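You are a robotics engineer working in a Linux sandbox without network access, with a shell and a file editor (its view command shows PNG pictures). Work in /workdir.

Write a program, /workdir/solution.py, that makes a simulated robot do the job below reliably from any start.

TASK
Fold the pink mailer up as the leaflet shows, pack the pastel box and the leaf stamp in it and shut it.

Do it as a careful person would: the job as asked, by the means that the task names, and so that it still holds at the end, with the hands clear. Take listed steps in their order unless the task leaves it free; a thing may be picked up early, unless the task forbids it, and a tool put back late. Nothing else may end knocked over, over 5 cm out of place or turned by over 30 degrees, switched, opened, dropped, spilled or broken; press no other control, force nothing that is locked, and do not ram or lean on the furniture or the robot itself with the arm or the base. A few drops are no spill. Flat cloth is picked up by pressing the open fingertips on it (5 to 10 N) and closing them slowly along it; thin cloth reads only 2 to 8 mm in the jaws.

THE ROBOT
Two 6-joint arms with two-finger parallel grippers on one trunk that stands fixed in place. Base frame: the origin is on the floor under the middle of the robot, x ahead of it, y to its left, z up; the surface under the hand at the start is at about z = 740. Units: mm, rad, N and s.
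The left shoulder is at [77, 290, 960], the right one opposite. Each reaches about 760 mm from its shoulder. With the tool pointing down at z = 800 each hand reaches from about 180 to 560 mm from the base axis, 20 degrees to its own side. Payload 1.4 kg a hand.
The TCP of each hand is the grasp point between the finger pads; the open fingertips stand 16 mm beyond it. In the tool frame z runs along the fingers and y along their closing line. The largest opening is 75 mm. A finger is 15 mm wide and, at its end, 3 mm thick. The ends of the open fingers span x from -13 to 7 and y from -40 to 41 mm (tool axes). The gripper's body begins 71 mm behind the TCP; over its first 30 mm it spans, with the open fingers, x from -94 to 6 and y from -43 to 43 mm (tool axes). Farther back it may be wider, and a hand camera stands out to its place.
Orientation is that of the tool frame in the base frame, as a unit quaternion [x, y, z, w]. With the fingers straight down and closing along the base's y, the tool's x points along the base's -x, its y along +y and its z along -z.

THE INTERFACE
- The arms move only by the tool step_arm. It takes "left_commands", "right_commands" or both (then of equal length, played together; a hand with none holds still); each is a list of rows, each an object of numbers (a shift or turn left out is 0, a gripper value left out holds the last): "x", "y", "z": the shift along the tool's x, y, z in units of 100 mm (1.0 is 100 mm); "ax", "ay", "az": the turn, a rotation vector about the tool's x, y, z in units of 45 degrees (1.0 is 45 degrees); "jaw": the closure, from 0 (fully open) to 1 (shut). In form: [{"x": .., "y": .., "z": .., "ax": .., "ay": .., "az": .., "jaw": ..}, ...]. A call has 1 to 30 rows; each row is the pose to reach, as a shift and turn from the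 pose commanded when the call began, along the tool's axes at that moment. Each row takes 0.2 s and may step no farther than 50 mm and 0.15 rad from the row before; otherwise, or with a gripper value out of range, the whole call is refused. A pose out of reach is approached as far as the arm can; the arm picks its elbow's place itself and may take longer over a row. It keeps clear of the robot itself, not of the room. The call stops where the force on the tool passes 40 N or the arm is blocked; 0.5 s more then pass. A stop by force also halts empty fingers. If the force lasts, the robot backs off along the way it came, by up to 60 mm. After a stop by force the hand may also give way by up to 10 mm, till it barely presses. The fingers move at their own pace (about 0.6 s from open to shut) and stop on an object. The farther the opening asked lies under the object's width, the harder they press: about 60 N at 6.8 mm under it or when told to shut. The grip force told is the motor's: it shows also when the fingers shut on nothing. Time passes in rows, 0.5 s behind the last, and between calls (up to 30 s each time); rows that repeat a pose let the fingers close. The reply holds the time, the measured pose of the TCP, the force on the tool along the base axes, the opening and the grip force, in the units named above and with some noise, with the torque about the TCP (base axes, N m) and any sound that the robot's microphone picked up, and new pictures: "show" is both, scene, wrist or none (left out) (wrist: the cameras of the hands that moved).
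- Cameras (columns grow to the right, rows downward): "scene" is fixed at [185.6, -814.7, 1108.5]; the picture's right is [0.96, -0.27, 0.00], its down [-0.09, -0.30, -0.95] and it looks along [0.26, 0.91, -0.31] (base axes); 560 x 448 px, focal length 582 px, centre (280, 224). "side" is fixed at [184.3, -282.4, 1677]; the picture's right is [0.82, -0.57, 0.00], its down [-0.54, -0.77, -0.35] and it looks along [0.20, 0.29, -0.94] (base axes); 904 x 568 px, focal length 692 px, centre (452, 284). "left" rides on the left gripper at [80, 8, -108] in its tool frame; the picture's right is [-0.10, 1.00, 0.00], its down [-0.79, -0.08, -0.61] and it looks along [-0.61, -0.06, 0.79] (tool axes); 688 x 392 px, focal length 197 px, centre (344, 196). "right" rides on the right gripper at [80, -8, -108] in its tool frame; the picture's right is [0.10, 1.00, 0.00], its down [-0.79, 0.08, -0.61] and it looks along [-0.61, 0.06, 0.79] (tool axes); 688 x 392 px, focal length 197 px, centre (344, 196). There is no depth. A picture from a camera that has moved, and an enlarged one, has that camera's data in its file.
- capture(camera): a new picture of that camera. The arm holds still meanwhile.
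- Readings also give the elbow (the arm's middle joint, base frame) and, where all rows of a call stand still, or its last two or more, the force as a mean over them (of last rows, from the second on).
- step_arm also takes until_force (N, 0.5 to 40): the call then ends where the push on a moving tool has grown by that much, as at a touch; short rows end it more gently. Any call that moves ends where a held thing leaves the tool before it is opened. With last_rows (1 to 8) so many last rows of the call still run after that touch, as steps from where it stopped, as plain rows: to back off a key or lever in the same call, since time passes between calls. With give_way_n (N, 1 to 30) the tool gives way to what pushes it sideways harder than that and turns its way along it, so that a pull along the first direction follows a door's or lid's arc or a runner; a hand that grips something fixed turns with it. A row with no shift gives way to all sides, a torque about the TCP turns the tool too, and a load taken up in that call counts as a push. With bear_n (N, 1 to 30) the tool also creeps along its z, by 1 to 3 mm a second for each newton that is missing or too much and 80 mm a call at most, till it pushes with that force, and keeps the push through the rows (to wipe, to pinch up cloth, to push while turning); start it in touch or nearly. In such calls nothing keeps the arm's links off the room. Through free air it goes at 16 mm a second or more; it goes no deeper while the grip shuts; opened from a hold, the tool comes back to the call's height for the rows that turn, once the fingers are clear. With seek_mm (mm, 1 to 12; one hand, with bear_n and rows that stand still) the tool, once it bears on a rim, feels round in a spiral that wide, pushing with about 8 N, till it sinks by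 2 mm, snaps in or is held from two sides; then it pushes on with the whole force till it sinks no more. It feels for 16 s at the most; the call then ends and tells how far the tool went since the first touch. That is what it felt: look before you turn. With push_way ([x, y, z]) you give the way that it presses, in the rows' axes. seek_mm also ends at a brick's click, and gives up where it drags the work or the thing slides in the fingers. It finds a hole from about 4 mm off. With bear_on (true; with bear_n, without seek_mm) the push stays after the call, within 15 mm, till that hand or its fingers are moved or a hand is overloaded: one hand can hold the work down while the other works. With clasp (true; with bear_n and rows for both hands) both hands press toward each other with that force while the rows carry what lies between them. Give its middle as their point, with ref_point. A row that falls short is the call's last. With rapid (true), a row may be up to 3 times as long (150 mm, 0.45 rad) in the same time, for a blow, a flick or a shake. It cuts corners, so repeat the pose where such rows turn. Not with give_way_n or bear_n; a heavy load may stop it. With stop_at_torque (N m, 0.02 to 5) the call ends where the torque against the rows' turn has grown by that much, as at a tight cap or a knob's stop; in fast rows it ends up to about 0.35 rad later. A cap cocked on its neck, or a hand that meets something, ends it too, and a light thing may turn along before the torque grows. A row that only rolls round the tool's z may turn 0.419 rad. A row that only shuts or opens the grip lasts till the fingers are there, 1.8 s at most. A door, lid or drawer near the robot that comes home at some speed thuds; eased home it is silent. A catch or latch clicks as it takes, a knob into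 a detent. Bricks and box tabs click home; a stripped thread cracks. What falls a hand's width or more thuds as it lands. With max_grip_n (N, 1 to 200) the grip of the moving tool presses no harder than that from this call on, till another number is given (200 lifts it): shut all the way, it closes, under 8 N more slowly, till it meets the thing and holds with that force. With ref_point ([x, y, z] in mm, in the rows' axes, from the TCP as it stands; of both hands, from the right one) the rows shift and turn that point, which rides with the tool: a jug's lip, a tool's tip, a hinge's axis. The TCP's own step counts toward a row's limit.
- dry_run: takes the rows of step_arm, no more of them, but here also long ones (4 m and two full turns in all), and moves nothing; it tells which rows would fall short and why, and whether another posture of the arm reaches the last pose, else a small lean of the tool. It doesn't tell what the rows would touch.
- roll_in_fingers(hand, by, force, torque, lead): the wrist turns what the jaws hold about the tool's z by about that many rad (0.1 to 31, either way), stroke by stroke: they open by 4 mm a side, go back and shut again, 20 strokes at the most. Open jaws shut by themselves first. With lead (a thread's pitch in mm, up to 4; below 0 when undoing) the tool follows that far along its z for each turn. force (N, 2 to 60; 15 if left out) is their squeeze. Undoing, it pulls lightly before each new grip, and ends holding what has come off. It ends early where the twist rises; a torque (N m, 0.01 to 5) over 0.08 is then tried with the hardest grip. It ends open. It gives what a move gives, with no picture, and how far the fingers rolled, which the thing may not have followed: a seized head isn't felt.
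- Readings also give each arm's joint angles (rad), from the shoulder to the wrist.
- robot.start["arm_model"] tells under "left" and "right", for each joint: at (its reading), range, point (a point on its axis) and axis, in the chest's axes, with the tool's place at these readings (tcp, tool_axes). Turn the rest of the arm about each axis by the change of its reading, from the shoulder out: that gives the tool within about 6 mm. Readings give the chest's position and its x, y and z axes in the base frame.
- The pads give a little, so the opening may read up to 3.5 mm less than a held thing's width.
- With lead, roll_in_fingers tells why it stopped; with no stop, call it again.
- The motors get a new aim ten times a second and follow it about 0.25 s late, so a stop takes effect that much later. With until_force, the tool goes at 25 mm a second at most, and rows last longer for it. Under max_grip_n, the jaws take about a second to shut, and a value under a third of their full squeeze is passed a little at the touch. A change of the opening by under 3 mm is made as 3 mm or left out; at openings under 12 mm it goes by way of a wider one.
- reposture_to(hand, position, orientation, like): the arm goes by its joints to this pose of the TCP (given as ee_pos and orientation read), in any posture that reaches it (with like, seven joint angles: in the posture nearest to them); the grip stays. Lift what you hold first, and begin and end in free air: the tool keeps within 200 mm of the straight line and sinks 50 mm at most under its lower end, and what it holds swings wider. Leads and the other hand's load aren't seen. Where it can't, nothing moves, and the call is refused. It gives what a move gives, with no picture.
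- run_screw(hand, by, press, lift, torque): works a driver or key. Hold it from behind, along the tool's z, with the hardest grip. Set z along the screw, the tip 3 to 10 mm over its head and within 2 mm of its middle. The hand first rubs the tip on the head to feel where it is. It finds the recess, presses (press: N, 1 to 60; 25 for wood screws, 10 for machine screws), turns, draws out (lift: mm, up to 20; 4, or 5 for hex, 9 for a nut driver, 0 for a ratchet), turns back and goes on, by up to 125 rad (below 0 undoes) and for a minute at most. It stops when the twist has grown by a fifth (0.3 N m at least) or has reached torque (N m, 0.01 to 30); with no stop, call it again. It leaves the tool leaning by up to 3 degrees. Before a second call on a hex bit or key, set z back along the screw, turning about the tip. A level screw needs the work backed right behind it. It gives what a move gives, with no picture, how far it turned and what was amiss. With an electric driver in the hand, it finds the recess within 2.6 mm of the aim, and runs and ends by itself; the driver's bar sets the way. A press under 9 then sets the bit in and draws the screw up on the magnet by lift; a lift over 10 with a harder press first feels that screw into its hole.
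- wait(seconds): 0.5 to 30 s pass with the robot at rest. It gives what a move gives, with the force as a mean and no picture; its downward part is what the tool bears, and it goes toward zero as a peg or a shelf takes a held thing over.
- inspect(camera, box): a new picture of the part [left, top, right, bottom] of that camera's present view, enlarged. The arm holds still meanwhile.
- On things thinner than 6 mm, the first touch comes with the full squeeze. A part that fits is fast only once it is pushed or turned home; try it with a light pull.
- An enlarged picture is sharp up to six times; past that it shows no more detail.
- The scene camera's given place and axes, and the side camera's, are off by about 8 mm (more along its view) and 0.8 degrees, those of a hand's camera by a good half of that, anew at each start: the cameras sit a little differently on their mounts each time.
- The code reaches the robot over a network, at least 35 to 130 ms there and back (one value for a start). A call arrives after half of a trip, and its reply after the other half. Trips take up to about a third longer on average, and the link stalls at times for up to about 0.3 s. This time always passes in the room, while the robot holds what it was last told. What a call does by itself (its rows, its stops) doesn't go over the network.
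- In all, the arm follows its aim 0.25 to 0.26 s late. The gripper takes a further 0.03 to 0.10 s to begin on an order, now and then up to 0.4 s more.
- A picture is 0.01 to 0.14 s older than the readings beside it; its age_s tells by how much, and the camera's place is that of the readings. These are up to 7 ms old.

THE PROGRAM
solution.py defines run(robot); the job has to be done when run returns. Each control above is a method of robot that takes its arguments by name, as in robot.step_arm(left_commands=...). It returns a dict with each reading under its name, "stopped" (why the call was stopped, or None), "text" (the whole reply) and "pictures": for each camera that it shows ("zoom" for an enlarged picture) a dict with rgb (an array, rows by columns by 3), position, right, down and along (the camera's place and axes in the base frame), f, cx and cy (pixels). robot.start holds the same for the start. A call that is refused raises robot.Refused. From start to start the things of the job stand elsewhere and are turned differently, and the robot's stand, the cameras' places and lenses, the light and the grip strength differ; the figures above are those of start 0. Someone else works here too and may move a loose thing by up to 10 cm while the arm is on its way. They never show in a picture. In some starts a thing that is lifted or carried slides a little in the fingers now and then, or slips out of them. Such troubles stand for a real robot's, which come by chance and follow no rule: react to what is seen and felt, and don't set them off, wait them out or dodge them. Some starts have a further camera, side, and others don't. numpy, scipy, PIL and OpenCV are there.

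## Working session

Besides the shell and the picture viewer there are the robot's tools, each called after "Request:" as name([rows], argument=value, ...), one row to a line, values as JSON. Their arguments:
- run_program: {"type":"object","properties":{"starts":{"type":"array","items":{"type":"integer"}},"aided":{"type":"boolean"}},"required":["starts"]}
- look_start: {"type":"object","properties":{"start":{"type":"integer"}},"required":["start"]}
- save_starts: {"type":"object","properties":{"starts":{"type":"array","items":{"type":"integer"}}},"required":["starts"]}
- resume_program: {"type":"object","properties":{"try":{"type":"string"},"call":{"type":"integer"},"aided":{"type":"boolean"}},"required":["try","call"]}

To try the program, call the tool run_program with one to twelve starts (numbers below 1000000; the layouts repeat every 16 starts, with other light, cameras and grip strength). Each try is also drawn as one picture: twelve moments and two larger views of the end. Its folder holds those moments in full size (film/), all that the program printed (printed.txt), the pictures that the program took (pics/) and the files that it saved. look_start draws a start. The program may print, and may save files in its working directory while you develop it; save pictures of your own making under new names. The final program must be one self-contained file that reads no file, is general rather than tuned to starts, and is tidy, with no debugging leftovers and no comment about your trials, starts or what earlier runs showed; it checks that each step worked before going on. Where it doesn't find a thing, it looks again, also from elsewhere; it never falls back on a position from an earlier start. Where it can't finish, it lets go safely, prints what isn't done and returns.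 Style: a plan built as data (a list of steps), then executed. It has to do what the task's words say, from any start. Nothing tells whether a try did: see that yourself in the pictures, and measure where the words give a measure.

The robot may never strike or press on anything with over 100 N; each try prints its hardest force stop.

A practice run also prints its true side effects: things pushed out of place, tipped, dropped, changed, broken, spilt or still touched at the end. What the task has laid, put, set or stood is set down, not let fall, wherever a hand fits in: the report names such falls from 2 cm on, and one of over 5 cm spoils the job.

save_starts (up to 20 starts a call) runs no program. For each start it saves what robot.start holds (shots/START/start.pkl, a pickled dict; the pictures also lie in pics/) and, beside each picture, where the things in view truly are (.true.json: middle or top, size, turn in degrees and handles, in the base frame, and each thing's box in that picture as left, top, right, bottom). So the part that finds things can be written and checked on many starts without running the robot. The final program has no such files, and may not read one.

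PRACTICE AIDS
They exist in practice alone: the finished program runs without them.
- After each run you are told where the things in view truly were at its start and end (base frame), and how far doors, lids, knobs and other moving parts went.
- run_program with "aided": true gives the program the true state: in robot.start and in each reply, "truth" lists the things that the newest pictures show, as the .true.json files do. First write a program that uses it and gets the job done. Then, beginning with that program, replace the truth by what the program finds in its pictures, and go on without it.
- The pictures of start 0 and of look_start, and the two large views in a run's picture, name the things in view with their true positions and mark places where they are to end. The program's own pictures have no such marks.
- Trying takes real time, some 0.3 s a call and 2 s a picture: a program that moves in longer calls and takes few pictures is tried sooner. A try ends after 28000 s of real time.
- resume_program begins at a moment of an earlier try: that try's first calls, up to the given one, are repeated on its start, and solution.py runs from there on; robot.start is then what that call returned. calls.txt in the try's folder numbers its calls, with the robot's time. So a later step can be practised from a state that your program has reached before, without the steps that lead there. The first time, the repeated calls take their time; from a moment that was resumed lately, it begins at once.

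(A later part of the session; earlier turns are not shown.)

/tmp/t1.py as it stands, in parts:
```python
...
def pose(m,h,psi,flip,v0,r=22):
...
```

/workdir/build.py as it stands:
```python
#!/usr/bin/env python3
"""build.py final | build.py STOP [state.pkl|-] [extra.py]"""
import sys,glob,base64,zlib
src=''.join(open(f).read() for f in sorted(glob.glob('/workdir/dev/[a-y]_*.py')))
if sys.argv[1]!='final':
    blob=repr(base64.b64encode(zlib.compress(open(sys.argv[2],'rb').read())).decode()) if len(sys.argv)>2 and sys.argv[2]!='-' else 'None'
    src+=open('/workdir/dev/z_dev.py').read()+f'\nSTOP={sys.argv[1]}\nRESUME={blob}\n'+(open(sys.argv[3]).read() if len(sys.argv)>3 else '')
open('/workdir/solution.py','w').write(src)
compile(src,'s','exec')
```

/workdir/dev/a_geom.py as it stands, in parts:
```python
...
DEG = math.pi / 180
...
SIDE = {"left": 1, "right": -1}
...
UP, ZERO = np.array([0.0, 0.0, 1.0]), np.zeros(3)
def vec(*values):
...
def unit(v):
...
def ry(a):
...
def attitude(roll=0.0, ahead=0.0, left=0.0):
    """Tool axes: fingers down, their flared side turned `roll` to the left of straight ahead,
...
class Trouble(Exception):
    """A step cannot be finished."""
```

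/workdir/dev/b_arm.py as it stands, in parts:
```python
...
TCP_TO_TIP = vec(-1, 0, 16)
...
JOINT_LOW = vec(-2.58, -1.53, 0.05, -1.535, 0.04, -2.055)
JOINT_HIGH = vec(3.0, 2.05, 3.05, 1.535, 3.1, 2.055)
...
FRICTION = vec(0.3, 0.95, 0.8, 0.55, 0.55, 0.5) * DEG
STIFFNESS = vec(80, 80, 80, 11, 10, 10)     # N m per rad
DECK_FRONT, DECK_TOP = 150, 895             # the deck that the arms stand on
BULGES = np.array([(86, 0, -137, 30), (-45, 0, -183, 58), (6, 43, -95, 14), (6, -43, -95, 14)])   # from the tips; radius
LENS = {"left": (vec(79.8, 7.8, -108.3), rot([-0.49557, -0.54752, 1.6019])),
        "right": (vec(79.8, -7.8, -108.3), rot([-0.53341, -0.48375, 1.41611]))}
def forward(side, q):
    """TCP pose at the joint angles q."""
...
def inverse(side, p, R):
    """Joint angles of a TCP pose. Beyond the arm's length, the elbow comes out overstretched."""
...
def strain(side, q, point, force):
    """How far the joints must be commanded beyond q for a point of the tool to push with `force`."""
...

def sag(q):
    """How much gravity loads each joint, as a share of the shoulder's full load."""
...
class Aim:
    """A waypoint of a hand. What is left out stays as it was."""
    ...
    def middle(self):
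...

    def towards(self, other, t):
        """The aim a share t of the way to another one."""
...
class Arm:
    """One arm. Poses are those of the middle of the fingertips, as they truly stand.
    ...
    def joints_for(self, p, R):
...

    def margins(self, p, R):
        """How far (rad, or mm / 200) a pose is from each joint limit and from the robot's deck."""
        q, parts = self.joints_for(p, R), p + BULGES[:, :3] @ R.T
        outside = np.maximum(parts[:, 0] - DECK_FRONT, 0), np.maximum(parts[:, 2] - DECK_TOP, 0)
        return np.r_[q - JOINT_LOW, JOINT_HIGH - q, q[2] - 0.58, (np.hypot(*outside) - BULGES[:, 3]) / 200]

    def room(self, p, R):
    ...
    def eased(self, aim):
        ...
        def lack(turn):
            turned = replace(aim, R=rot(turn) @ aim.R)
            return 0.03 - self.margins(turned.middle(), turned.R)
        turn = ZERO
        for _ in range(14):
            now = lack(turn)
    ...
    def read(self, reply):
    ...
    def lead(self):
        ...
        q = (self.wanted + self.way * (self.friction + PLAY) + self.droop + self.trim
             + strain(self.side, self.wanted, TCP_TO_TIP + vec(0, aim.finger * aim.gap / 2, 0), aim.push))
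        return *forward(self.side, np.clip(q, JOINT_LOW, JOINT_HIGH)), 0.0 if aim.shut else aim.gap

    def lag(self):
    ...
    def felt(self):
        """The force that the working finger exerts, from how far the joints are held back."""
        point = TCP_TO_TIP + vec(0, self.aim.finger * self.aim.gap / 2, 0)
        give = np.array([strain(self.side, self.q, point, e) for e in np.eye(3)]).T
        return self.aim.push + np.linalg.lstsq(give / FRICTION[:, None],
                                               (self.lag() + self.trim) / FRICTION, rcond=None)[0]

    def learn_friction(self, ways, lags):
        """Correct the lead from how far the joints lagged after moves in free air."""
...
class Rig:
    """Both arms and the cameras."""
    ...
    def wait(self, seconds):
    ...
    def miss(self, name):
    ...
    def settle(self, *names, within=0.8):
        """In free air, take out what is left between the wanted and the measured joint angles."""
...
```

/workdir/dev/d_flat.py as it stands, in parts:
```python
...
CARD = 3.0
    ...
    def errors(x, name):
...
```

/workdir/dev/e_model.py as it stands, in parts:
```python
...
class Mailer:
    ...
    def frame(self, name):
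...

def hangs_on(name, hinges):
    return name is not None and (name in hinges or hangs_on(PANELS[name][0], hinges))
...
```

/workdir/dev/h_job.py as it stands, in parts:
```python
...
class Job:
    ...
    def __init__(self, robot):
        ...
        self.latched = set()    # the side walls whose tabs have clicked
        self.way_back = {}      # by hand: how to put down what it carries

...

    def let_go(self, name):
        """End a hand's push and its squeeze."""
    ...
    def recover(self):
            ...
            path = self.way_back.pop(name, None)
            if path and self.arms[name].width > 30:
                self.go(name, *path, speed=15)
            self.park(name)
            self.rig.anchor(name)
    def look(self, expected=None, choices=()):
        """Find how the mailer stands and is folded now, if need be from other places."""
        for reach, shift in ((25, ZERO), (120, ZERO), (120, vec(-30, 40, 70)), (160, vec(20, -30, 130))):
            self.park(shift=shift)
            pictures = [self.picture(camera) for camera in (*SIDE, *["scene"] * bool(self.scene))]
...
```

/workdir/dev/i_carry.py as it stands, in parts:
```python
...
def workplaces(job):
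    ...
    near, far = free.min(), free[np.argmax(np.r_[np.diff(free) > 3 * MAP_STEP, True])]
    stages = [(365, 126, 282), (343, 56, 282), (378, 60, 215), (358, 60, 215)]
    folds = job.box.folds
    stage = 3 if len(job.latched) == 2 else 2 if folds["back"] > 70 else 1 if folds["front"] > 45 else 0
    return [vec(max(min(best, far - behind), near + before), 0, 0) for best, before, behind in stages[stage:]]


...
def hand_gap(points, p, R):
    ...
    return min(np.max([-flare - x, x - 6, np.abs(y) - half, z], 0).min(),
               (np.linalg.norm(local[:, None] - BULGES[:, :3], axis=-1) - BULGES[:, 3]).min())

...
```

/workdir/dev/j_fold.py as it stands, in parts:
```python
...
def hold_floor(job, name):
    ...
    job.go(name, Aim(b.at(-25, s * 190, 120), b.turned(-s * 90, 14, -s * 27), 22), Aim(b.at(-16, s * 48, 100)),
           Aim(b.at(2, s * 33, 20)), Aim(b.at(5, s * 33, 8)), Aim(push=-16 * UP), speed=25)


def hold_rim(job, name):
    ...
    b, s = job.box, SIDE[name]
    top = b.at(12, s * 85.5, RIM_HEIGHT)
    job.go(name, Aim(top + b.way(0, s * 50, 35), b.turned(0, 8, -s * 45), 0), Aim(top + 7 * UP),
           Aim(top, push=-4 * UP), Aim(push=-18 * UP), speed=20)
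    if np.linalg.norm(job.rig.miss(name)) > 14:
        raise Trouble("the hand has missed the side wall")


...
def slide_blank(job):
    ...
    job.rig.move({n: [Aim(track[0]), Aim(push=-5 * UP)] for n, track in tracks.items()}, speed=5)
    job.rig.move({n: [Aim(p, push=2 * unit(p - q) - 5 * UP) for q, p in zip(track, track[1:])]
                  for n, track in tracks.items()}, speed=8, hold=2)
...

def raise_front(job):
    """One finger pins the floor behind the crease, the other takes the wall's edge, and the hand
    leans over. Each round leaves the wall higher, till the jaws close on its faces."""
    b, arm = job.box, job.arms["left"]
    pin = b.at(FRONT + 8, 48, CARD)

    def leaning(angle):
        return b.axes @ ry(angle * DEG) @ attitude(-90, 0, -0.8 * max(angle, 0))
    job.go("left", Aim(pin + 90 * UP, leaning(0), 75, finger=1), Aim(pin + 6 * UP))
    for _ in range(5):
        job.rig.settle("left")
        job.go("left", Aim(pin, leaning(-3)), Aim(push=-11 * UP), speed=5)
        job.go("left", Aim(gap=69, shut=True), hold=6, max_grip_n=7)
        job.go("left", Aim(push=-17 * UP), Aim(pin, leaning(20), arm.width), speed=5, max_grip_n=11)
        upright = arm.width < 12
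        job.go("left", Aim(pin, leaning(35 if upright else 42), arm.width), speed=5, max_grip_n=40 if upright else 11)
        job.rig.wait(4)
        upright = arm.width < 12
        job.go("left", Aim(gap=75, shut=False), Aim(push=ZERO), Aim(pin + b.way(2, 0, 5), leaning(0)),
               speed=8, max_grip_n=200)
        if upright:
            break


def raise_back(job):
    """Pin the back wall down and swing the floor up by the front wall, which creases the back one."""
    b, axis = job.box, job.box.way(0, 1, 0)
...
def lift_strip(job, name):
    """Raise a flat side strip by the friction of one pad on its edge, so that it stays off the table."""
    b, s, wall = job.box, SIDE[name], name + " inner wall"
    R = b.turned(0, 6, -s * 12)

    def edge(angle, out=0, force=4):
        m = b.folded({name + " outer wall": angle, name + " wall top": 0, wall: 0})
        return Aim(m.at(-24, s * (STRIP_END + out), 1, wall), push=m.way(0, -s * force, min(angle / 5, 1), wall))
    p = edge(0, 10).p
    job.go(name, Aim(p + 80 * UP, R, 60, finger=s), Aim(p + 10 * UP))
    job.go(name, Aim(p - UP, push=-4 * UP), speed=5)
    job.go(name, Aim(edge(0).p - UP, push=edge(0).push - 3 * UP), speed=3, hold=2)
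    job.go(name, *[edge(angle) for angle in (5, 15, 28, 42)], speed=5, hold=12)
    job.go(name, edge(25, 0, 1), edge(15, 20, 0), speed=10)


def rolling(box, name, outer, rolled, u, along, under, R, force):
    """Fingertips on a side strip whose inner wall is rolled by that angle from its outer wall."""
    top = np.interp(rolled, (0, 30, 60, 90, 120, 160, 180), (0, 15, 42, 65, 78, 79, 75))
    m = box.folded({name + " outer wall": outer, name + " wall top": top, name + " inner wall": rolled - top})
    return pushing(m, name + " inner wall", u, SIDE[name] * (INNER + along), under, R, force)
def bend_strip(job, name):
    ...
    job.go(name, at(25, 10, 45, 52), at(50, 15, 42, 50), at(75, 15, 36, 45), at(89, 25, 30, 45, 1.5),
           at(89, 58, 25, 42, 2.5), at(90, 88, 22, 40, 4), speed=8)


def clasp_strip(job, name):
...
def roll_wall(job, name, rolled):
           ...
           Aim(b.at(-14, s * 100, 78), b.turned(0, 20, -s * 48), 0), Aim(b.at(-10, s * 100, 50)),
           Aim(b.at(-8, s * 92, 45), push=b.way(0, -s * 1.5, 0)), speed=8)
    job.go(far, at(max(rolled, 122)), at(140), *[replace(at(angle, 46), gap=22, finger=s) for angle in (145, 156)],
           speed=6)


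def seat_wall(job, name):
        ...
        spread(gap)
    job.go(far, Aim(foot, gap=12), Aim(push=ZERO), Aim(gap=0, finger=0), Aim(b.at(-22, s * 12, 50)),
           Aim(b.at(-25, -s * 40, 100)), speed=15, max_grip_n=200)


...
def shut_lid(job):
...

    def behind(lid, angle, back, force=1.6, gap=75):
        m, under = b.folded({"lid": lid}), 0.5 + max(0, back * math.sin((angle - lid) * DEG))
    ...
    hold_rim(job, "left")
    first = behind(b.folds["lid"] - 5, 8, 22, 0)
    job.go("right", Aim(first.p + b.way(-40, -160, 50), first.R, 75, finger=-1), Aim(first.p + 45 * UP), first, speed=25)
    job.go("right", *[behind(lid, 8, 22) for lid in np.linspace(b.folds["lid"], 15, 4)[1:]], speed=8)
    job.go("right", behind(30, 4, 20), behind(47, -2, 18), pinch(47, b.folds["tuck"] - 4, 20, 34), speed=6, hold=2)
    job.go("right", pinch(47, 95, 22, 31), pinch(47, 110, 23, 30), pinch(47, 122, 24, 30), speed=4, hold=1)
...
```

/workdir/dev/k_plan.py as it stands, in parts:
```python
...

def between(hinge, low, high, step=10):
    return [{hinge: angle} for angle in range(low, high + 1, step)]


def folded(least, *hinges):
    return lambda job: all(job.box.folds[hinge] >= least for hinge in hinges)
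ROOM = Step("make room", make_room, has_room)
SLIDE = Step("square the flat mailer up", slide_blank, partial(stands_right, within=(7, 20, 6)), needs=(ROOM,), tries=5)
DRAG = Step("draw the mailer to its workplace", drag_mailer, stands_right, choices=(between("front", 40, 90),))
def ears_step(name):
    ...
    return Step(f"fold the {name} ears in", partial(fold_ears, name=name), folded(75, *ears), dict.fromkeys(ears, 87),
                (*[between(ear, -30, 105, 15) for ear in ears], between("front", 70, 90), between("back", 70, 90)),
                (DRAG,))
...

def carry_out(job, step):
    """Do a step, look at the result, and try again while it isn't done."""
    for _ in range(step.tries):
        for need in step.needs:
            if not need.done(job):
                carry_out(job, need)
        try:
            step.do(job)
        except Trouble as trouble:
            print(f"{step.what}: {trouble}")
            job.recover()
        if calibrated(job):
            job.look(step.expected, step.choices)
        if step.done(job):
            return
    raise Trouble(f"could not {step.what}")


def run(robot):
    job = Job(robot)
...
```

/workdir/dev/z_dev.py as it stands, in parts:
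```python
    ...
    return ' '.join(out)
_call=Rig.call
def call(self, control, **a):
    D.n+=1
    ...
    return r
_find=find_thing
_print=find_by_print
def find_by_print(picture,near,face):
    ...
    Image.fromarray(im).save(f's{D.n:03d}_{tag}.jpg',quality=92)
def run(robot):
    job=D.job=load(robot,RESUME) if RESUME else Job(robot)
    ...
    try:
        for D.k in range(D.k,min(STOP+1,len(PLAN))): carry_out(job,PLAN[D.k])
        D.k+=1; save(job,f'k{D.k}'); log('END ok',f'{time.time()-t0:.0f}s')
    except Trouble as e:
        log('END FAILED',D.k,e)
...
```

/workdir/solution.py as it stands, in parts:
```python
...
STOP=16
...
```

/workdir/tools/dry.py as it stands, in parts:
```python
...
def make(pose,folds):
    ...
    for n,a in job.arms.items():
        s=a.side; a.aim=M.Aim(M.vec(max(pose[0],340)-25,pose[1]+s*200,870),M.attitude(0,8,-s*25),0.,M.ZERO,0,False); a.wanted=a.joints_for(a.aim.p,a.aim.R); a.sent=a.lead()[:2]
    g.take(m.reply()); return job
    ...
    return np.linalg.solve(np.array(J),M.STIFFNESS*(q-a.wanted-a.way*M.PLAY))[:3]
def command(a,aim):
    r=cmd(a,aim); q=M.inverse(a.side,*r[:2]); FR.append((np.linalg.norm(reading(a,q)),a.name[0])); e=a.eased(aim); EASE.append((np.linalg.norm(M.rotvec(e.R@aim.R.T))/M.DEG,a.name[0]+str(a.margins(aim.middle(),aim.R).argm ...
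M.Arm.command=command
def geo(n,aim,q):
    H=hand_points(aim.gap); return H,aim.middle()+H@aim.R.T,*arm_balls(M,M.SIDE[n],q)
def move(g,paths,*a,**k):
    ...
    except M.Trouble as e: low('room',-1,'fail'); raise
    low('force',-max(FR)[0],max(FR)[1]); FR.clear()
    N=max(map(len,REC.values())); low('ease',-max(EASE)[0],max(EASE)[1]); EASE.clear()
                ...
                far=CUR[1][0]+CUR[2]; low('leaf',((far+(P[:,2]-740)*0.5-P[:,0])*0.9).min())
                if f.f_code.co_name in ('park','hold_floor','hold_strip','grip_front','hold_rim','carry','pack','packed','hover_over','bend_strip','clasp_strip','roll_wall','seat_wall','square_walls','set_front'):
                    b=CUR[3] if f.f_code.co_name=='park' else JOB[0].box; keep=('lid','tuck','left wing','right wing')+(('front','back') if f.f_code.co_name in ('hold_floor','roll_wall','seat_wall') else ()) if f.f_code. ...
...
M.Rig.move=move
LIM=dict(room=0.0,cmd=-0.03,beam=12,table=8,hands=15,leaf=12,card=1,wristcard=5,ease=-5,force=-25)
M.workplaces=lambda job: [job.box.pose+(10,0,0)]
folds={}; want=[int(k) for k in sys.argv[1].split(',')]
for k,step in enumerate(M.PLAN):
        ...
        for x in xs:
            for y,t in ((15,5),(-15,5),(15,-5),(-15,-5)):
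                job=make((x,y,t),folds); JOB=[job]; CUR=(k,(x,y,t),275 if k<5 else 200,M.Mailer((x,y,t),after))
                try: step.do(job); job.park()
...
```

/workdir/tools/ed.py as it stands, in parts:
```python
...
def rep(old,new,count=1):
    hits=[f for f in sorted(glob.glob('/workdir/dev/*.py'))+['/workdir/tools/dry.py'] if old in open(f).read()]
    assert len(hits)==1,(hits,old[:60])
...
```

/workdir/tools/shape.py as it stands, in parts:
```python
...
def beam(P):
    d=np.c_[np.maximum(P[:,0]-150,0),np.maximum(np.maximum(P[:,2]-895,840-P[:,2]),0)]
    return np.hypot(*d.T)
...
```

```bash
cd /workdir; cat tools/ed.py; cat > /tmp/e1.py <<'EOF'
import sys; sys.path.append('/workdir/tools'); from ed import *
f='b_arm.py'
rep(f,'''DECK_FRONT, DECK_TOP = 150, 895             # the deck that the arms stand on
BULGES = np.array([(86, 0, -137, 30), (-45, 0, -183, 58), (6, 43, -95, 14), (6, -43, -95, 14)])   # from the tips; radius
''','''DECK_FRONT, DECK_TOP = 161, 861             # the deck that the arms stand on
# Balls round a hand, from its tips: x, y, z, radius, and the share of the opening that adds to y.
# The last two are its camera and its wrist.
BULGES = np.array([(x, s * y, z, r, s * share) for s in (-1, 1) for x, y, z, r, share in (
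    (6, 10, -30, 2, 0.5), (6, 24, -76, 2, 0.5), (-94, 13, -66, 2, 0.5), (6, 43, -95, 3, 0), (-94, 43, -95, 3, 0))]
    + [(86, 0, -137, 28, 0), (-45, 0, -183, 48, 0)])
''')
rep(f,'''def sag(q):''','''def deck_gaps(p, R, opening):
    """How far the parts of a hand stay from the deck, given its TCP pose."""
    parts = p + (TCP_TO_TIP + BULGES[:, :3] + BULGES[:, 4:] * (0, opening, 0)) @ R.T
    outside = parts[:, ::2] - (DECK_FRONT, DECK_TOP)
    return np.hypot(*np.maximum(outside, 0).T) + np.minimum(outside.max(1), 0) - BULGES[:, 3]


def sag(q):''')
rep(f,'''    def margins(self, p, R):
        """How far (rad, or mm / 200) a pose is from each joint limit and from the robot's deck."""
        q, parts = self.joints_for(p, R), p + BULGES[:, :3] @ R.T
        outside = np.maximum(parts[:, 0] - DECK_FRONT, 0), np.maximum(parts[:, 2] - DECK_TOP, 0)
        return np.r_[q - JOINT_LOW, JOINT_HIGH - q, q[2] - 0.58, (np.hypot(*outside) - BULGES[:, 3]) / 200]
''','''    def margins(self, p, R, opening=0.0, strained=0.0):
        """How far (rad, or mm / 200) a pose is from each joint limit and from the robot's deck, both
        truly and as it is commanded."""
        q = self.joints_for(p, R)
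        gaps = np.minimum(deck_gaps(p - R @ TCP_TO_TIP, R, opening), deck_gaps(*forward(self.side, q + strained), opening))
        return np.r_[q - JOINT_LOW, JOINT_HIGH - q, q[2] - 0.58, gaps / 200]
''')
rep(f,'''            return 0.03 - self.margins(turned.middle(), turned.R)
        turn = ZERO
''','''            return 0.03 - self.margins(turned.middle(), turned.R, aim.gap, strained)
        turn, strained = ZERO, strain(self.side, self.joints_for(aim.middle(), aim.R), aim.point(), aim.push)
''')
rep(f,'''    def towards(self, other, t):''','''    def point(self):
        """Where p lies in the tool's frame."""
        return TCP_TO_TIP + vec(0, self.finger * self.gap / 2, 0)

    def towards(self, other, t):''')
rep(f,'''             + strain(self.side, self.wanted, TCP_TO_TIP + vec(0, aim.finger * aim.gap / 2, 0), aim.push))
        return *forward(self.side, np.clip(q, JOINT_LOW, JOINT_HIGH)), 0.0 if aim.shut else aim.gap
''','''             + strain(self.side, self.wanted, aim.point(), aim.push))
        p, R = forward(self.side, np.clip(q, JOINT_LOW, JOINT_HIGH))
        p[0] += max(4 - deck_gaps(p, R, aim.gap).min(), 0)
        return p, R, 0.0 if aim.shut else aim.gap
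''')
rep(f,'''        point = TCP_TO_TIP + vec(0, self.aim.finger * self.aim.gap / 2, 0)
        give = np.array([strain(self.side, self.q, point, e) for e in np.eye(3)]).T
''','''        give = np.array([strain(self.side, self.q, self.aim.point(), e) for e in np.eye(3)]).T
''')
f='i_carry.py'
rep(f,'''(np.linalg.norm(local[:, None] - BULGES[:, :3], axis=-1) - BULGES[:, 3]).min())''','''(np.linalg.norm(local[:, None] - BULGES[-2:, :3], axis=-1) - BULGES[-2:, 3] - (2, 10)).min())''')
rep(f,'''    stages = [(365, 126, 282), (343, 56, 282), (378, 60, 215), (358, 60, 215)]
    folds = job.box.folds
    stage = 3 if len(job.latched) == 2 else 2 if folds["back"] > 70 else 1 if folds["front"] > 45 else 0
    return [vec(max(min(best, far - behind), near + before), 0, 0) for best, before, behind in stages[stage:]]
''','''    places = [vec(max(min(best, far - behind), near + before), 0, 0)
              for best, before, behind in ((365, 126, 282), (343, 56, 282), (378, 60, 215), (358, 60, 215))]
    if places[0][0] < 346:
        places[0] = vec(far - 276, -60, -30)       # askew, so that a hand fits in between it and the deck
    folds = job.box.folds
    return places[3 if len(job.latched) == 2 else 2 if folds["back"] > 70 else 1 if folds["front"] > 45 else 0:]
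''')
f='h_job.py'
rep(f,'''            if path and self.arms[name].width > 30:
                self.go(name, *path, speed=15)
''','''            if path and (self.arms[name].width > 30 or not self.arms[name].aim.shut):
                self.go(name, *path, speed=15)
''')
rep(f,'''        self.way_back = {}      # by hand: how to put down what it carries''','''        self.way_back = {}      # by hand: how to put down what it carries, or to get out of the mailer''')
rep(f,'''        """Find how the mailer stands and is folded now, if need be from other places."""
''','''        """Find how the mailer stands and is folded now, if need be from other places."""
        choices = [[*options, {name: self.box.folds[name] for name in options[0]}] for options in choices]
''')
rep(f,'''    def let_go(self, name):''','''    def check(self, name, within, otherwise):
        """Make sure that a hand has got to its aim."""
        if np.linalg.norm(self.rig.miss(name)) > within:
            raise Trouble(otherwise)

    def glance(self, name, states):
        """Which of some folds the mailer has, as a hand sees it from where it is."""
        picture = self.picture(name)
        return min(states, key=lambda folds: mismatch([picture], self.box.folded(folds)))

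    def let_go(self, name):''')
f='j_fold.py'
rep(f,'''           Aim(b.at(2, s * 33, 20)), Aim(b.at(5, s * 33, 8)), Aim(push=-16 * UP), speed=25)
''','''           Aim(b.at(2, s * 33, 20)), Aim(b.at(5, s * 33, 8)), Aim(push=-16 * UP), speed=25)
    job.check(name, 20, "the hand does not get into the mailer")
''')
rep(f,'''    top = b.at(12, s * 85.5, RIM_HEIGHT)
    job.go(name, Aim(top + b.way(0, s * 50, 35), b.turned(0, 8, -s * 45), 0), Aim(top + 7 * UP),
           Aim(top, push=-4 * UP), Aim(push=-18 * UP), speed=20)
    if np.linalg.norm(job.rig.miss(name)) > 14:
        raise Trouble("the hand has missed the side wall")
''','''    top = b.at(12, s * 82.5, RIM_HEIGHT)
    job.go(name, Aim(top + b.way(0, s * 50, 35), b.turned(0, 8, -s * 45), 0), Aim(top + 9 * UP), speed=20)
    job.go(name, Aim(top, push=-4 * UP), Aim(), Aim(push=-18 * UP), speed=5)
    job.check(name, 18, "the hand has missed the side wall")
''')
rep(f,'push=2 * unit(p - q) - 5 * UP','push=3.6 * unit(p - q) - 5 * UP')
cut(f,'def raise_front(job):','def raise_back(job):','''def raise_front(job):
    """One finger pins the floor behind the crease, the other takes the wall's edge, and the hand
    leans over. Each round leaves the wall higher, till the jaws close on its faces."""
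    b = job.box
    name = "right" if b.pose[2] < -15 else "left"
    arm, s, pin = job.arms[name], SIDE[name], b.at(FRONT + 8, 48, CARD)

    def leaning(angle):
        return b.axes @ ry(angle * DEG) @ attitude(-s * 90, 0, -s * 0.8 * max(angle, 0))
    job.go(name, Aim(pin + 90 * UP, leaning(0), 75, finger=s), Aim(pin + 6 * UP))
    for _ in range(5):
        job.rig.settle(name)
        job.go(name, Aim(pin, leaning(-3)), Aim(push=-11 * UP), speed=5)
        job.go(name, Aim(gap=69, shut=True), hold=6, max_grip_n=7)
        job.go(name, Aim(push=-17 * UP), Aim(pin, leaning(20), arm.width), speed=5, max_grip_n=11)
        upright = arm.width < 12
        job.go(name, Aim(pin, leaning(35 if upright else 42), arm.width), speed=5, max_grip_n=40 if upright else 11)
        job.rig.wait(4)
        upright = arm.width < 12
        job.go(name, Aim(gap=75, shut=False), Aim(push=ZERO), Aim(pin + b.way(2, 0, 5), leaning(0)),
               speed=8, max_grip_n=200)
        if upright:
            break


''')
rep(f,'''    p = edge(0, 10).p
    job.go(name, Aim(p + 80 * UP, R, 60, finger=s), Aim(p + 10 * UP))
    job.go(name, Aim(p - UP, push=-4 * UP), speed=5)
    job.go(name, Aim(edge(0).p - UP, push=edge(0).push - 3 * UP), speed=3, hold=2)
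    job.go(name, *[edge(angle) for angle in (5, 15, 28, 42)], speed=5, hold=12)
    job.go(name, edge(25, 0, 1), edge(15, 20, 0), speed=10)
''','''    p = edge(0, 10).p
    job.go(name, Aim(p + 80 * UP, R, 60, finger=s))
    for down, inwards in ((3, 6), (2, 8), (5, 9), (3, 10)):
        job.go(name, Aim(p + 10 * UP))
        job.go(name, Aim(p - UP, push=-(down + 1) * UP), speed=5)
        job.go(name, Aim(edge(0).p - UP, push=edge(0, 0, inwards).push - down * UP), speed=3, hold=2)
        job.go(name, *[edge(angle) for angle in (5, 15, 28, 42)], speed=5, hold=12)
        job.go(name, edge(25, 0, 1), edge(15, 20, 0), speed=10)
        if job.glance(name, between(outer, 0, 24, 2))[outer] > 7:
            return
    raise Trouble("the side strip stays on the table")
''')
rep(f,'''    b, s, wall = job.box, SIDE[name], name + " inner wall"
    R = b.turned(0, 6, -s * 12)
''','''    b, s, outer, wall = job.box, SIDE[name], name + " outer wall", name + " inner wall"
    R = b.turned(0, 6, -s * 12)
''')
rep(f,'''b.folded({name + " outer wall": angle, name + " wall top": 0, wall: 0})''','''b.folded({outer: angle, name + " wall top": 0, wall: 0})''')
rep(f,'''           at(89, 58, 25, 42, 2.5), at(90, 88, 22, 40, 4), speed=8)
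''','''           at(89, 58, 25, 42, 2.5), at(90, 88, 22, 40, 4), speed=8)
    job.check(name, 15, "the fingers have missed the side strip")
''')
rep(f,'''           Aim(b.at(-8, s * 92, 45), push=b.way(0, -s * 1.5, 0)), speed=8)
''','''           Aim(b.at(-8, s * 92, 45), push=b.way(0, -s * 1.5, 0)), speed=8)
    job.check(name, 11, "the side wall has sprung back")
    job.way_back[far] = [Aim(gap=0, finger=0), Aim(b.at(-22, s * 12, 50)), Aim(b.at(-25, -s * 40, 100))]
''')
rep(f,'''    job.go(far, Aim(foot, gap=12), Aim(push=ZERO), Aim(gap=0, finger=0), Aim(b.at(-22, s * 12, 50)),
           Aim(b.at(-25, -s * 40, 100)), speed=15, max_grip_n=200)
''','''    job.go(far, Aim(foot, gap=12), Aim(push=ZERO), *job.way_back.pop(far), speed=15, max_grip_n=200)
''')
rep(f,'''    def behind(lid, angle, back, force=1.6, gap=75):''','''    def behind(lid, angle, back, force=1.6, gap=75, v=v):''')
rep(f,'''    first = behind(b.folds["lid"] - 5, 8, 22, 0)
    job.go("right", Aim(first.p + b.way(-40, -160, 50), first.R, 75, finger=-1), Aim(first.p + 45 * UP), first, speed=25)
    job.go("right", *[behind(lid, 8, 22) for lid in np.linspace(b.folds["lid"], 15, 4)[1:]], speed=8)
''','''    first = behind(b.folds["lid"] - 5, 16, 22, 0, v=-v)
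    job.go("right", Aim(first.p + b.way(0, -110, 62), first.R, 75, finger=-1), Aim(first.p + 62 * UP), speed=25)
    job.go("right", first, speed=12)
    job.go("right", *[behind(lid, angle, 22, v=across) for lid, angle, across in
                      np.linspace((b.folds["lid"], 16, -v), (15, 8, v), 4)[1:]], speed=8)
''')
f='k_plan.py'
cut(f,'def between(hinge','def folded(least','')
rep('e_model.py','def hangs_on(name, hinges):','''def between(hinge, low, high, step=10):
    return [{hinge: angle} for angle in range(low, high + 1, step)]


def hangs_on(name, hinges):''')
cut(f,'def carry_out(job, step):','def run(robot):','''def carry_out(job, step):
    """Do a step, look at the result, and try again while it isn't done. Tells whether it is."""
    for _ in range(step.tries):
        for need in step.needs:
            if not need.done(job):
                carry_out(job, need)
        try:
            step.do(job)
        except Trouble as trouble:
            print(f"{step.what}: {trouble}")
            job.recover()
        if calibrated(job):
            job.look(step.expected, step.choices)
        if step.done(job):
            return True
    return False


''')
rep(f,'''            carry_out(job, step)
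        except''','''            if not carry_out(job, step):
                raise Trouble(f"it was not possible to {step.what}")
        except''')
rep(f,'between(ear, -30, 105, 15) for ear in ears','between(ear, -20, 100, 8) for ear in ears')
rep(f,'within=(7, 20, 6)), needs=(ROOM,), tries=5)','within=(7, 20, 6)), needs=(ROOM,), tries=4)')
f='z_dev.py'
rep(f,'''        for D.k in range(D.k,min(STOP+1,len(PLAN))): carry_out(job,PLAN[D.k])
''','''        for D.k in range(D.k,min(STOP+1,len(PLAN))):
            if not carry_out(job,PLAN[D.k]): raise Trouble('not done')
''')
rep(f,'''_find=find_thing
''','''_glance=Job.glance
def glance(self,name,states):
    pic=self.picture; got=[]
    self.picture=lambda c:got.append(pic(c)) or got[-1]
    try: r=_glance(self,name,states)
    finally: del self.picture
    pickle.dump(dict(pics=[plain(p) for p in got],box=(self.box.pose,self.box.folds),choices=[states],reach=0,truth=dict(D.truth)),open(f'glance_{D.n:03d}.pkl','wb'))
    log('GLANCE',*[f'{short(k)}={v:.0f} true {D.truth.get(k,0):.0f}' for k,v in r.items()]); return r
Job.glance=glance
_find=find_thing
''')
EOF
python3 /tmp/e1.py; grep -n 'felt\|BULGES' dev/*.py | grep -v z_dev
```

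```text
import glob
def rep(old,new,count=1):
    hits=[f for f in sorted(glob.glob('/workdir/dev/*.py'))+['/workdir/tools/dry.py'] if old in open(f).read()]
    assert len(hits)==1,(hits,old[:60])
    s=open(hits[0]).read(); assert count==0 or s.count(old)==count,(s.count(old),old[:60])
    open(hits[0],'w').write(s.replace(old,new))
def cut(start,end,new):
    hits=[f for f in sorted(glob.glob('/workdir/dev/*.py')) if start in open(f).read()]
    assert len(hits)==1,(hits,start)
    s=open(hits[0]).read(); i=s.index(start); j=s.index(end,i+1) if end else len(s)
    open(hits[0],'w').write(s[:i]+new+s[j:])
dev/b_arm.py:13:BULGES = np.array([(86, 0, -137, 30), (-45, 0, -183, 58), (6, 43, -95, 14), (6, -43, -95, 14)])   # from the tips; radius
dev/b_arm.py:136:        q, parts = self.joints_for(p, R), p + BULGES[:, :3] @ R.T
dev/b_arm.py:138:        return np.r_[q - JOINT_LOW, JOINT_HIGH - q, q[2] - 0.58, (np.hypot(*outside) - BULGES[:, 3]) / 200]
dev/b_arm.py:182:    def felt(self):
dev/i_carry.py:44:               (np.linalg.norm(local[:, None] - BULGES[:, :3], axis=-1) - BULGES[:, 3]).min())Traceback (most recent call last):
  File "/tmp/e1.py", line 3, in <module>
    rep(f,'''DECK_FRONT, DECK_TOP = 150, 895             # the deck that the arms stand on
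    ~~~^^^^^^^^^^^^^^^^^^^^^^^^^^^^^^^^^^^^^^^^^^^^^^^^^^^^^^^^^^^^^^^^^^^^^^^^^^^^^^^^^^^
    BULGES = np.array([(86, 0, -137, 30), (-45, 0, -183, 58), (6, 43, -95, 14), (6, -43, -95, 14)])   # from the tips; radius
    ^^^^^^^^^^^^^^^^^^^^^^^^^^^^^^^^^^^^^^^^^^^^^^^^^^^^^^^^^^^^^^^^^^^^^^^^^^^^^^^^^^^^^^^^^^^^^^^^^^^^^^^^^^^^^^^^^^^^^^^^^
    ...<5 lines>...
        + [(86, 0, -137, 28, 0), (-45, 0, -183, 48, 0)])
        ^^^^^^^^^^^^^^^^^^^^^^^^^^^^^^^^^^^^^^^^^^^^^^^^
    ''')
    ^^^^
  File "/workdir/tools/ed.py", line 4, in rep
    assert len(hits)==1,(hits,old[:60])
           ^^^^^^^^^^^^
AssertionError: ([], 'b_arm.py')
```

```bash
cd /workdir; sed -i "s/rep(f,/rep(/; s/cut(f,/cut(/; s/rep('e_model.py',/rep(/" /tmp/e1.py; python3 /tmp/e1.py; python3 - <<'EOF'
import sys; sys.path.append('/workdir/tools'); from ed import *
cut('    def felt(self):','    def learn_friction(','')
rep('''_call=Rig.call
''','''def felt(self):
    give = np.array([strain(self.side, self.q, self.aim.point(), e) for e in np.eye(3)]).T
    return self.aim.push + np.linalg.lstsq(give / FRICTION[:, None], (self.lag() + self.trim) / FRICTION, rcond=None)[0]
Arm.felt=felt
_call=Rig.call
''')
# dry tool
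rep("M.workplaces=lambda job:","M.Job.glance=lambda job,n,states: states[-1]\nM.Job.check=lambda *a: None\nM.workplaces=lambda job:")
rep("            for y,t in ((15,5),(-15,5),(15,-5),(-15,-5)):\n                job=make((x,y,t),folds)","            for y,t in ((15,5),(-15,5),(15,-5),(-15,-5)):\n                y,t=y+Y0,t+T0; job=make((x,y,t),folds)")
rep("folds={}; want=","Y0,T0=eval(sys.argv[3]) if len(sys.argv)>3 else (0,0)\nfolds={}; want=")
rep("'square_walls','set_front'):","'square_walls','set_front') or tag.endswith(('shut_lid:19',)):")
rep("        s=a.side; a.aim=","        a.errors[6]=float(os.environ.get('DX',0)); s=a.side; a.aim=")
EOF
sed -i 's/P\[:,0\]-150,0),np.maximum(np.maximum(P\[:,2\]-895,840-P\[:,2\])/P[:,0]-155,0),np.maximum(np.maximum(P[:,2]-855,800-P[:,2])/' tools/shape.py
export DX=14; (python3 tools/dry.py 2 '(300,316)' '(-60,-30)' > /tmp/d1; python3 tools/dry.py 2 '(338,)' >> /tmp/d1; python3 tools/dry.py 3,4 '(296,)' >> /tmp/d1 ) & python3 tools/dry.py 5,6,7,8,9,10 '(362,)' > /tmp/d2; wait; cat /tmp/d1 /tmp/d2
```

```text
2 raise_front:16 ease=-5 r23(300,-45,-35)
2 raise_front:19 ease=-6 r23(300,-45,-35)
2 raise_front:12 ease=-5 l16(338,15,5)
2 raise_front:14 ease=-5 l16(338,15,5)
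3 grip_front:7 ease=-12 l23(296,-15,5)
3 raise_back:16 ease=-30 l16(296,-15,5); table=6 (296,-15,-5)
3 park:12 ease=-28 l13(296,-15,5); card=-1 l front(296,15,5)
3 let_go:4 ease=-20 l16(296,-15,5)
4 hold_strip:3 force=-32 l(296,-15,5)
4 let_go:7 force=-27 l(296,15,5)
5 hold_strip:3 force=-28 l(362,15,5)
6 hold_strip:3 force=-28 l(362,15,5)
6 fold_ears:15 ease=-11 r23(362,-15,-5)
6 fold_ears:16 ease=-5 r23(362,15,-5)
7 hold_strip:3 force=-28 r(362,-15,-5)
7 fold_ears:15 ease=-11 l23(362,15,5)
7 fold_ears:16 ease=-5 l23(362,-15,5)
8 hold_strip:3 force=-28 r(362,-15,-5)
8 square_walls:11 card=-1 l left wing(362,15,-5)
9 bend_strip:5 ease=-7 l23(362,15,5)
9 bend_strip:6 ease=-5 l23(362,15,5); card=-1 l left wing(362,-15,5)
9 seat_wall:12 ease=-20 r23(362,-15,-5); card=-1 r lid(362,15,-5)
9 squeeze:1 force=-25 r(362,15,-5); ease=-23 r23(362,-15,-5); hands=1 (362,-15,-5)
9 spread:1 force=-27 r(362,15,-5); ease=-23 r23(362,-15,-5); hands=1 (362,-15,-5)
9 seat_wall:17 hands=2 (362,15,5)
9 seat_wall:20 force=-31 l(362,15,-5); ease=-19 l23(362,-15,5); card=-1 l left wing(362,15,5); hands=1 (362,15,-5)
9 seat_wall:21 ease=-23 r23(362,-15,-5); card=-1 r lid(362,15,-5); hands=1 (362,15,-5)
9 seat_wall:24 force=-28 l(362,15,-5); ease=-17 l23(362,-15,5); card=-1 l left wing(362,-15,5); hands=1 (362,15,-5)
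9 seat_wall:26 ease=-23 r23(362,-15,-5); card=-1 r lid(362,15,5); hands=11 (362,15,-5)
9 let_go:7 force=-28 l(362,15,-5); ease=-17 l23(362,-15,5)
10 bend_strip:5 ease=-7 r23(362,15,-5)
10 bend_strip:6 ease=-5 r23(362,-15,-5); card=-1 r right wing(362,15,-5)
10 seat_wall:12 ease=-20 l23(362,15,5); card=-1 l lid(362,-15,-5)
10 squeeze:1 force=-25 l(362,-15,5); ease=-23 l23(362,15,5); hands=1 (362,15,5)
10 spread:1 force=-27 l(362,-15,5); ease=-23 l23(362,15,5); hands=0 (362,-15,5)
10 seat_wall:17 hands=2 (362,15,-5)
10 seat_wall:20 force=-31 r(362,-15,5); ease=-19 r23(362,15,-5); card=-1 r right wing(362,15,-5); hands=1 (362,15,5)
10 seat_wall:21 ease=-23 l23(362,15,5); card=-1 l lid(362,-15,5); hands=1 (362,15,5)
10 seat_wall:24 force=-28 r(362,-15,5); ease=-17 r23(362,15,-5); card=-1 r right wing(362,15,-5); hands=1 (362,15,5)
10 seat_wall:26 ease=-23 l23(362,15,5); card=-1 l lid(362,-15,-5); hands=10 (362,-15,5)
10 let_go:7 force=-28 r(362,-15,5); ease=-17 r23(362,15,-5)
```

```bash
cd /workdir; python3 - <<'EOF'
import sys; sys.path.append('/workdir/tools'); from ed import *
rep("def command(a,aim):\n    r=cmd(a,aim);","DG=[]\ndef command(a,aim):\n    q=a.joints_for(aim.middle(),aim.R); DG.append((M.deck_gaps(*M.forward(a.side,q+M.strain(a.side,q,aim.point(),aim.push)),aim.gap).min(),a.name[0]))\n    r=cmd(a,aim);")
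rep("    low('force',","    low('deck',*min(DG)); DG.clear()\n    low('force',")
rep("force=-25)","force=-33,deck=-99)\nif os.environ.get('ONLY'): LIM={k:-999 for k in LIM}|eval('dict('+os.environ['ONLY']+')')")
EOF
export DX=0 ONLY='deck=35,leaf=50'; python3 tools/dry.py 5,6,8,9 '(380,)' > /tmp/d1 & python3 tools/dry.py 11,13,16 '(358,)' > /tmp/d2; python3 tools/dry.py 3,4 '(302,)' >> /tmp/d2; wait; cat /tmp/d1 /tmp/d2
```

```text
6 fold_ears:15 deck=7 r(380,15,-5); leaf=29 (380,15,5)
6 fold_ears:16 deck=21 r(380,15,-5); leaf=35 (380,15,5)
8 square_walls:10 leaf=29 (380,15,-5)
8 square_walls:11 leaf=40 (380,15,-5)
8 square_walls:12 leaf=31 (380,15,-5)
9 bend_strip:5 deck=25 l(380,-15,5)
9 bend_strip:6 deck=28 l(380,15,5)
9 roll_wall:7 deck=29 r(380,15,-5)
9 roll_wall:9 deck=34 r(380,-15,-5)
9 seat_wall:12 deck=-2 r(380,-15,-5)
9 squeeze:1 deck=-11 r(380,-15,-5)
9 spread:1 deck=-12 r(380,-15,5)
9 seat_wall:17 deck=30 l(380,15,5)
9 seat_wall:20 deck=-5 l(380,-15,5)
9 seat_wall:21 deck=-11 r(380,-15,-5)
9 seat_wall:24 deck=2 l(380,-15,5)
9 seat_wall:26 deck=-11 r(380,-15,-5)
9 park:12 deck=26 r(380,15,-5)
9 let_go:7 deck=2 l(380,-15,5)
3 grip_front:7 deck=13 l(302,-15,5)
3 grip_front:8 deck=28 l(302,15,5)
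3 raise_back:14 deck=20 l(302,15,5)
3 raise_back:15 deck=28 l(302,15,5)
3 raise_back:16 deck=-16 l(302,15,5)
3 park:12 deck=-7 l(302,-15,5)
3 let_go:4 deck=-10 l(302,15,5)
4 hold_strip:3 deck=24 l(302,-15,5)
4 set_back:15 leaf=31 (302,15,5)
4 set_back:16 deck=34 r(302,15,-5); leaf=47 (302,15,5)
4 set_back:17 deck=8 r(302,15,-5)
4 set_back:19 deck=16 r(302,15,-5)
4 let_go:7 deck=31 l(302,-15,5)
```

```bash
cd /workdir; cat > /tmp/body6.py <<'EOF'
exec(open('/workdir/tools/lib.py').read())
import pickle
S,N=pickle.load(open('/tmp/body_s.pkl','rb'))
def foot(s,p,R): c=(p+R@(TCP_TO_TIP+vec(86,0,-137)))*(1,s,1); return np.hypot(c[0]-60,c[1]-300),c[2]
S=[l for l in S if not(foot(*l[:3])[0]<115 and foot(*l[:3])[1]>880) and inverse(*l[:3])[2]<2.9]
G=np.array([deck_gaps(p,R,0) for s,p,R,*_ in S]); k=G.argmin(1)
for i in range(12): 
    if (k==i).any(): print(i,BULGES[i],(k==i).sum(),np.percentile(G[k==i,i],[0,10,50,90,100]).round(0))
C=[l for l,i in zip(S,k) if i==10]; T=np.array([p+R@TCP_TO_TIP for s,p,R,*_ in C]); Rs=np.array([l[2] for l in C]); sd_=np.array([l[0] for l in C])
def sd(P):
    d=np.stack([P[...,0]-161,np.maximum(P[...,2]-861,792-P[...,2])],-1)
    return np.linalg.norm(np.maximum(d,0),axis=-1)+np.minimum(d.max(-1),0)
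def one(x): return sd(T+Rs@vec(x[0],0,x[1]))-x[2]
r=least_squares(one,vec(86,-137,25),loss='soft_l1'); print(r.x.round(1),np.percentile(r.fun,[0,10,50,90,100]).round(0))
def many(x):
    B=np.array([(a,s*b,c) for a,b,c in x[1:].reshape(-1,3) for s in (-1,1)])
    return (sd(T[:,None]+np.einsum('nij,kj->nki',Rs,B))-x[0]).min(1)
for x in (vec(10,95,12,-125,90,12,-150),vec(5,100,15,-130,90,15,-155,75,15,-115)):
    r=least_squares(many,x,loss='soft_l1'); print(r.x.round(1),np.percentile(r.fun,[0,10,50,90,100]).round(0))
EOF
python3 /tmp/body6.py
```

```text
0 [  6.  -10.  -30.    2.   -0.5] 18 [-3.  0.  7. 12. 12.]
1 [  6.  -24.  -76.    2.   -0.5] 11 [-0.  2.  3.  7.  8.]
2 [-94.  -13.  -66.    2.   -0.5] 4 [ 2.  3.  7. 13. 15.]
3 [  6. -43. -95.   3.   0.] 31 [-8. -7. -3.  6.  9.]
4 [-94. -43. -95.   3.   0.] 22 [-11.  -5.  -1.   2.  11.]
5 [  6.   10.  -30.    2.    0.5] 19 [-2. -0.  5. 11. 20.]
6 [  6.   24.  -76.    2.    0.5] 9 [2. 2. 6. 8. 9.]
7 [-94.   13.  -66.    2.    0.5] 4 [ 4.  4.  7. 12. 13.]
8 [  6.  43. -95.   3.   0.] 29 [-9. -7. -4.  2. 10.]
9 [-94.  43. -95.   3.   0.] 28 [-14.  -5.  -1.   4.   9.]
10 [  86.    0. -137.   28.    0.] 180 [-78. -18. -11.  -4.   0.]
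11 [ -45.    0. -183.   48.    0.] 16 [-21. -21. -15.  -7.  -3.]
[  85.2 -136.7   18.1] [-11.  -7.   0.   7.  29.]
[  13.7   79.8    5.7 -132.4   89.7   -0.  -140.1] [-8. -5. -0.  8. 28.]
[   0.7  102.6    9.7 -140.9   82.5    9.  -159.6   93.4    9.  -120.6] [-8. -5. -0.  7. 28.]
```

```bash
cd /workdir; cat >> /tmp/body6.py <<'EOF'
def one(x): return sd(T+np.einsum('nij,nj->ni',Rs,np.c_[np.full(len(T),x[0]),sd_*x[3],np.full(len(T),x[1])]))-x[2]
r=least_squares(one,vec(86,-137,25,8),loss='soft_l1'); print(r.x.round(1),np.percentile(r.fun,[0,10,50,90,97,100]).round(0))
EOF
python3 /tmp/body6.py | tail -1
```

```text
[  84.5 -137.9   19.4    6.7] [-8. -4.  0.  4. 12. 31.]
```

```bash
cd /workdir; python3 - <<'EOF'
import sys; sys.path.append('/workdir/tools'); from ed import *
cut('# Balls round a hand','LENS =','''# Balls round the left hand, from its tips: x, y, z, radius, and the share of the opening that adds
# to y. The last two are its camera and its wrist.
BULGES = np.array([(x, s * y, z, r, s * share) for s in (-1, 1) for x, y, z, r, share in (
    (6, 10, -30, 8, 0.5), (6, 24, -76, 6, 0.5), (-94, 13, -66, 8, 0.5), (6, 43, -95, 3, 0), (-94, 43, -95, 3, 0))]
    + [(85, 7, -138, 21, 0), (-45, 0, -183, 40, 0)])
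''')
rep('def deck_gaps(p, R, opening):','def deck_gaps(side, p, R, opening):')
rep('parts = p + (TCP_TO_TIP + BULGES[:, :3] + BULGES[:, 4:] * (0, opening, 0)) @ R.T','parts = p + (TCP_TO_TIP + BULGES[:, :3] + BULGES[:, 4:] * (0, opening, 0)) * (1, side, 1) @ R.T')
rep('''        gaps = np.minimum(deck_gaps(p - R @ TCP_TO_TIP, R, opening), deck_gaps(*forward(self.side, q + strained), opening))
''','''        gaps = np.minimum(deck_gaps(self.side, p - R @ TCP_TO_TIP, R, opening),
                          deck_gaps(self.side, *forward(self.side, q + strained), opening))
''')
rep('max(4 - deck_gaps(p, R, aim.gap).min(), 0)','max(4 - deck_gaps(self.side, p, R, aim.gap).min(), 0)')
rep('- BULGES[-2:, 3] - (2, 10))','- (30, 58))')
rep('M.deck_gaps(*M.forward','M.deck_gaps(a.side,*M.forward')
rep('(378, 60, 215), (358, 60, 215)','(398, 60, 186), (358, 60, 186)')
EOF
export DX=10; unset ONLY; python3 tools/dry.py 5,6,7,8,9,10 '(390,415)' > /tmp/d1 & python3 tools/dry.py 11,12,13,16 '(350,385,418)' > /tmp/d2;  wait; cat /tmp/d1 /tmp/d2 | cut -c1-200
```

```text
8 square_walls:10 force=-39 l(415,15,-5)
8 square_walls:11 card=-1 l left wing(390,15,-5)
9 squeeze:1 ease=-6 r23(390,-15,-5); hands=2 (390,-15,-5)
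9 spread:1 ease=-6 r23(390,-15,-5); hands=0 (390,15,-5)
9 seat_wall:17 hands=2 (390,15,5)
9 seat_wall:20 hands=1 (390,15,5)
9 seat_wall:21 ease=-6 r23(390,-15,-5); card=-1 r lid(390,-15,5); hands=1 (390,15,5)
9 seat_wall:24 hands=1 (390,15,5)
9 seat_wall:26 ease=-5 r23(390,-15,-5); card=-1 r lid(390,-15,-5); hands=11 (415,15,5)
10 squeeze:1 ease=-6 l23(390,15,5); hands=2 (390,15,5)
10 spread:1 ease=-6 l23(390,15,5); hands=0 (390,-15,5)
10 seat_wall:17 hands=2 (390,15,-5)
10 seat_wall:20 hands=1 (390,15,-5)
10 seat_wall:21 ease=-6 l23(390,15,5); card=-1 l lid(390,15,-5); hands=1 (415,15,-5)
10 seat_wall:24 hands=1 (390,-15,-5)
10 seat_wall:26 ease=-6 l23(390,15,5); card=-1 l lid(390,15,5); hands=11 (415,15,-5)
13 fold_tuck:10 force=-37 r(418,15,5)
16 shut_lid:26 hands=15 (350,15,-5)
16 shut_lid:27 hands=15 (350,15,-5)
```

```bash
cd /workdir; ONLY='card=40' python3 tools/dry.py 16 '(358,)' | cut -c1-150; ./build.py 16
```

```text
16 hold_rim:4 card=15 l left wing(358,15,5)
16 hold_rim:5 card=16 l left wing(358,15,5)
16 shut_lid:19 card=20 r right wing(358,15,5)
16 park:12 card=32 l left wall top(358,15,-5)
```

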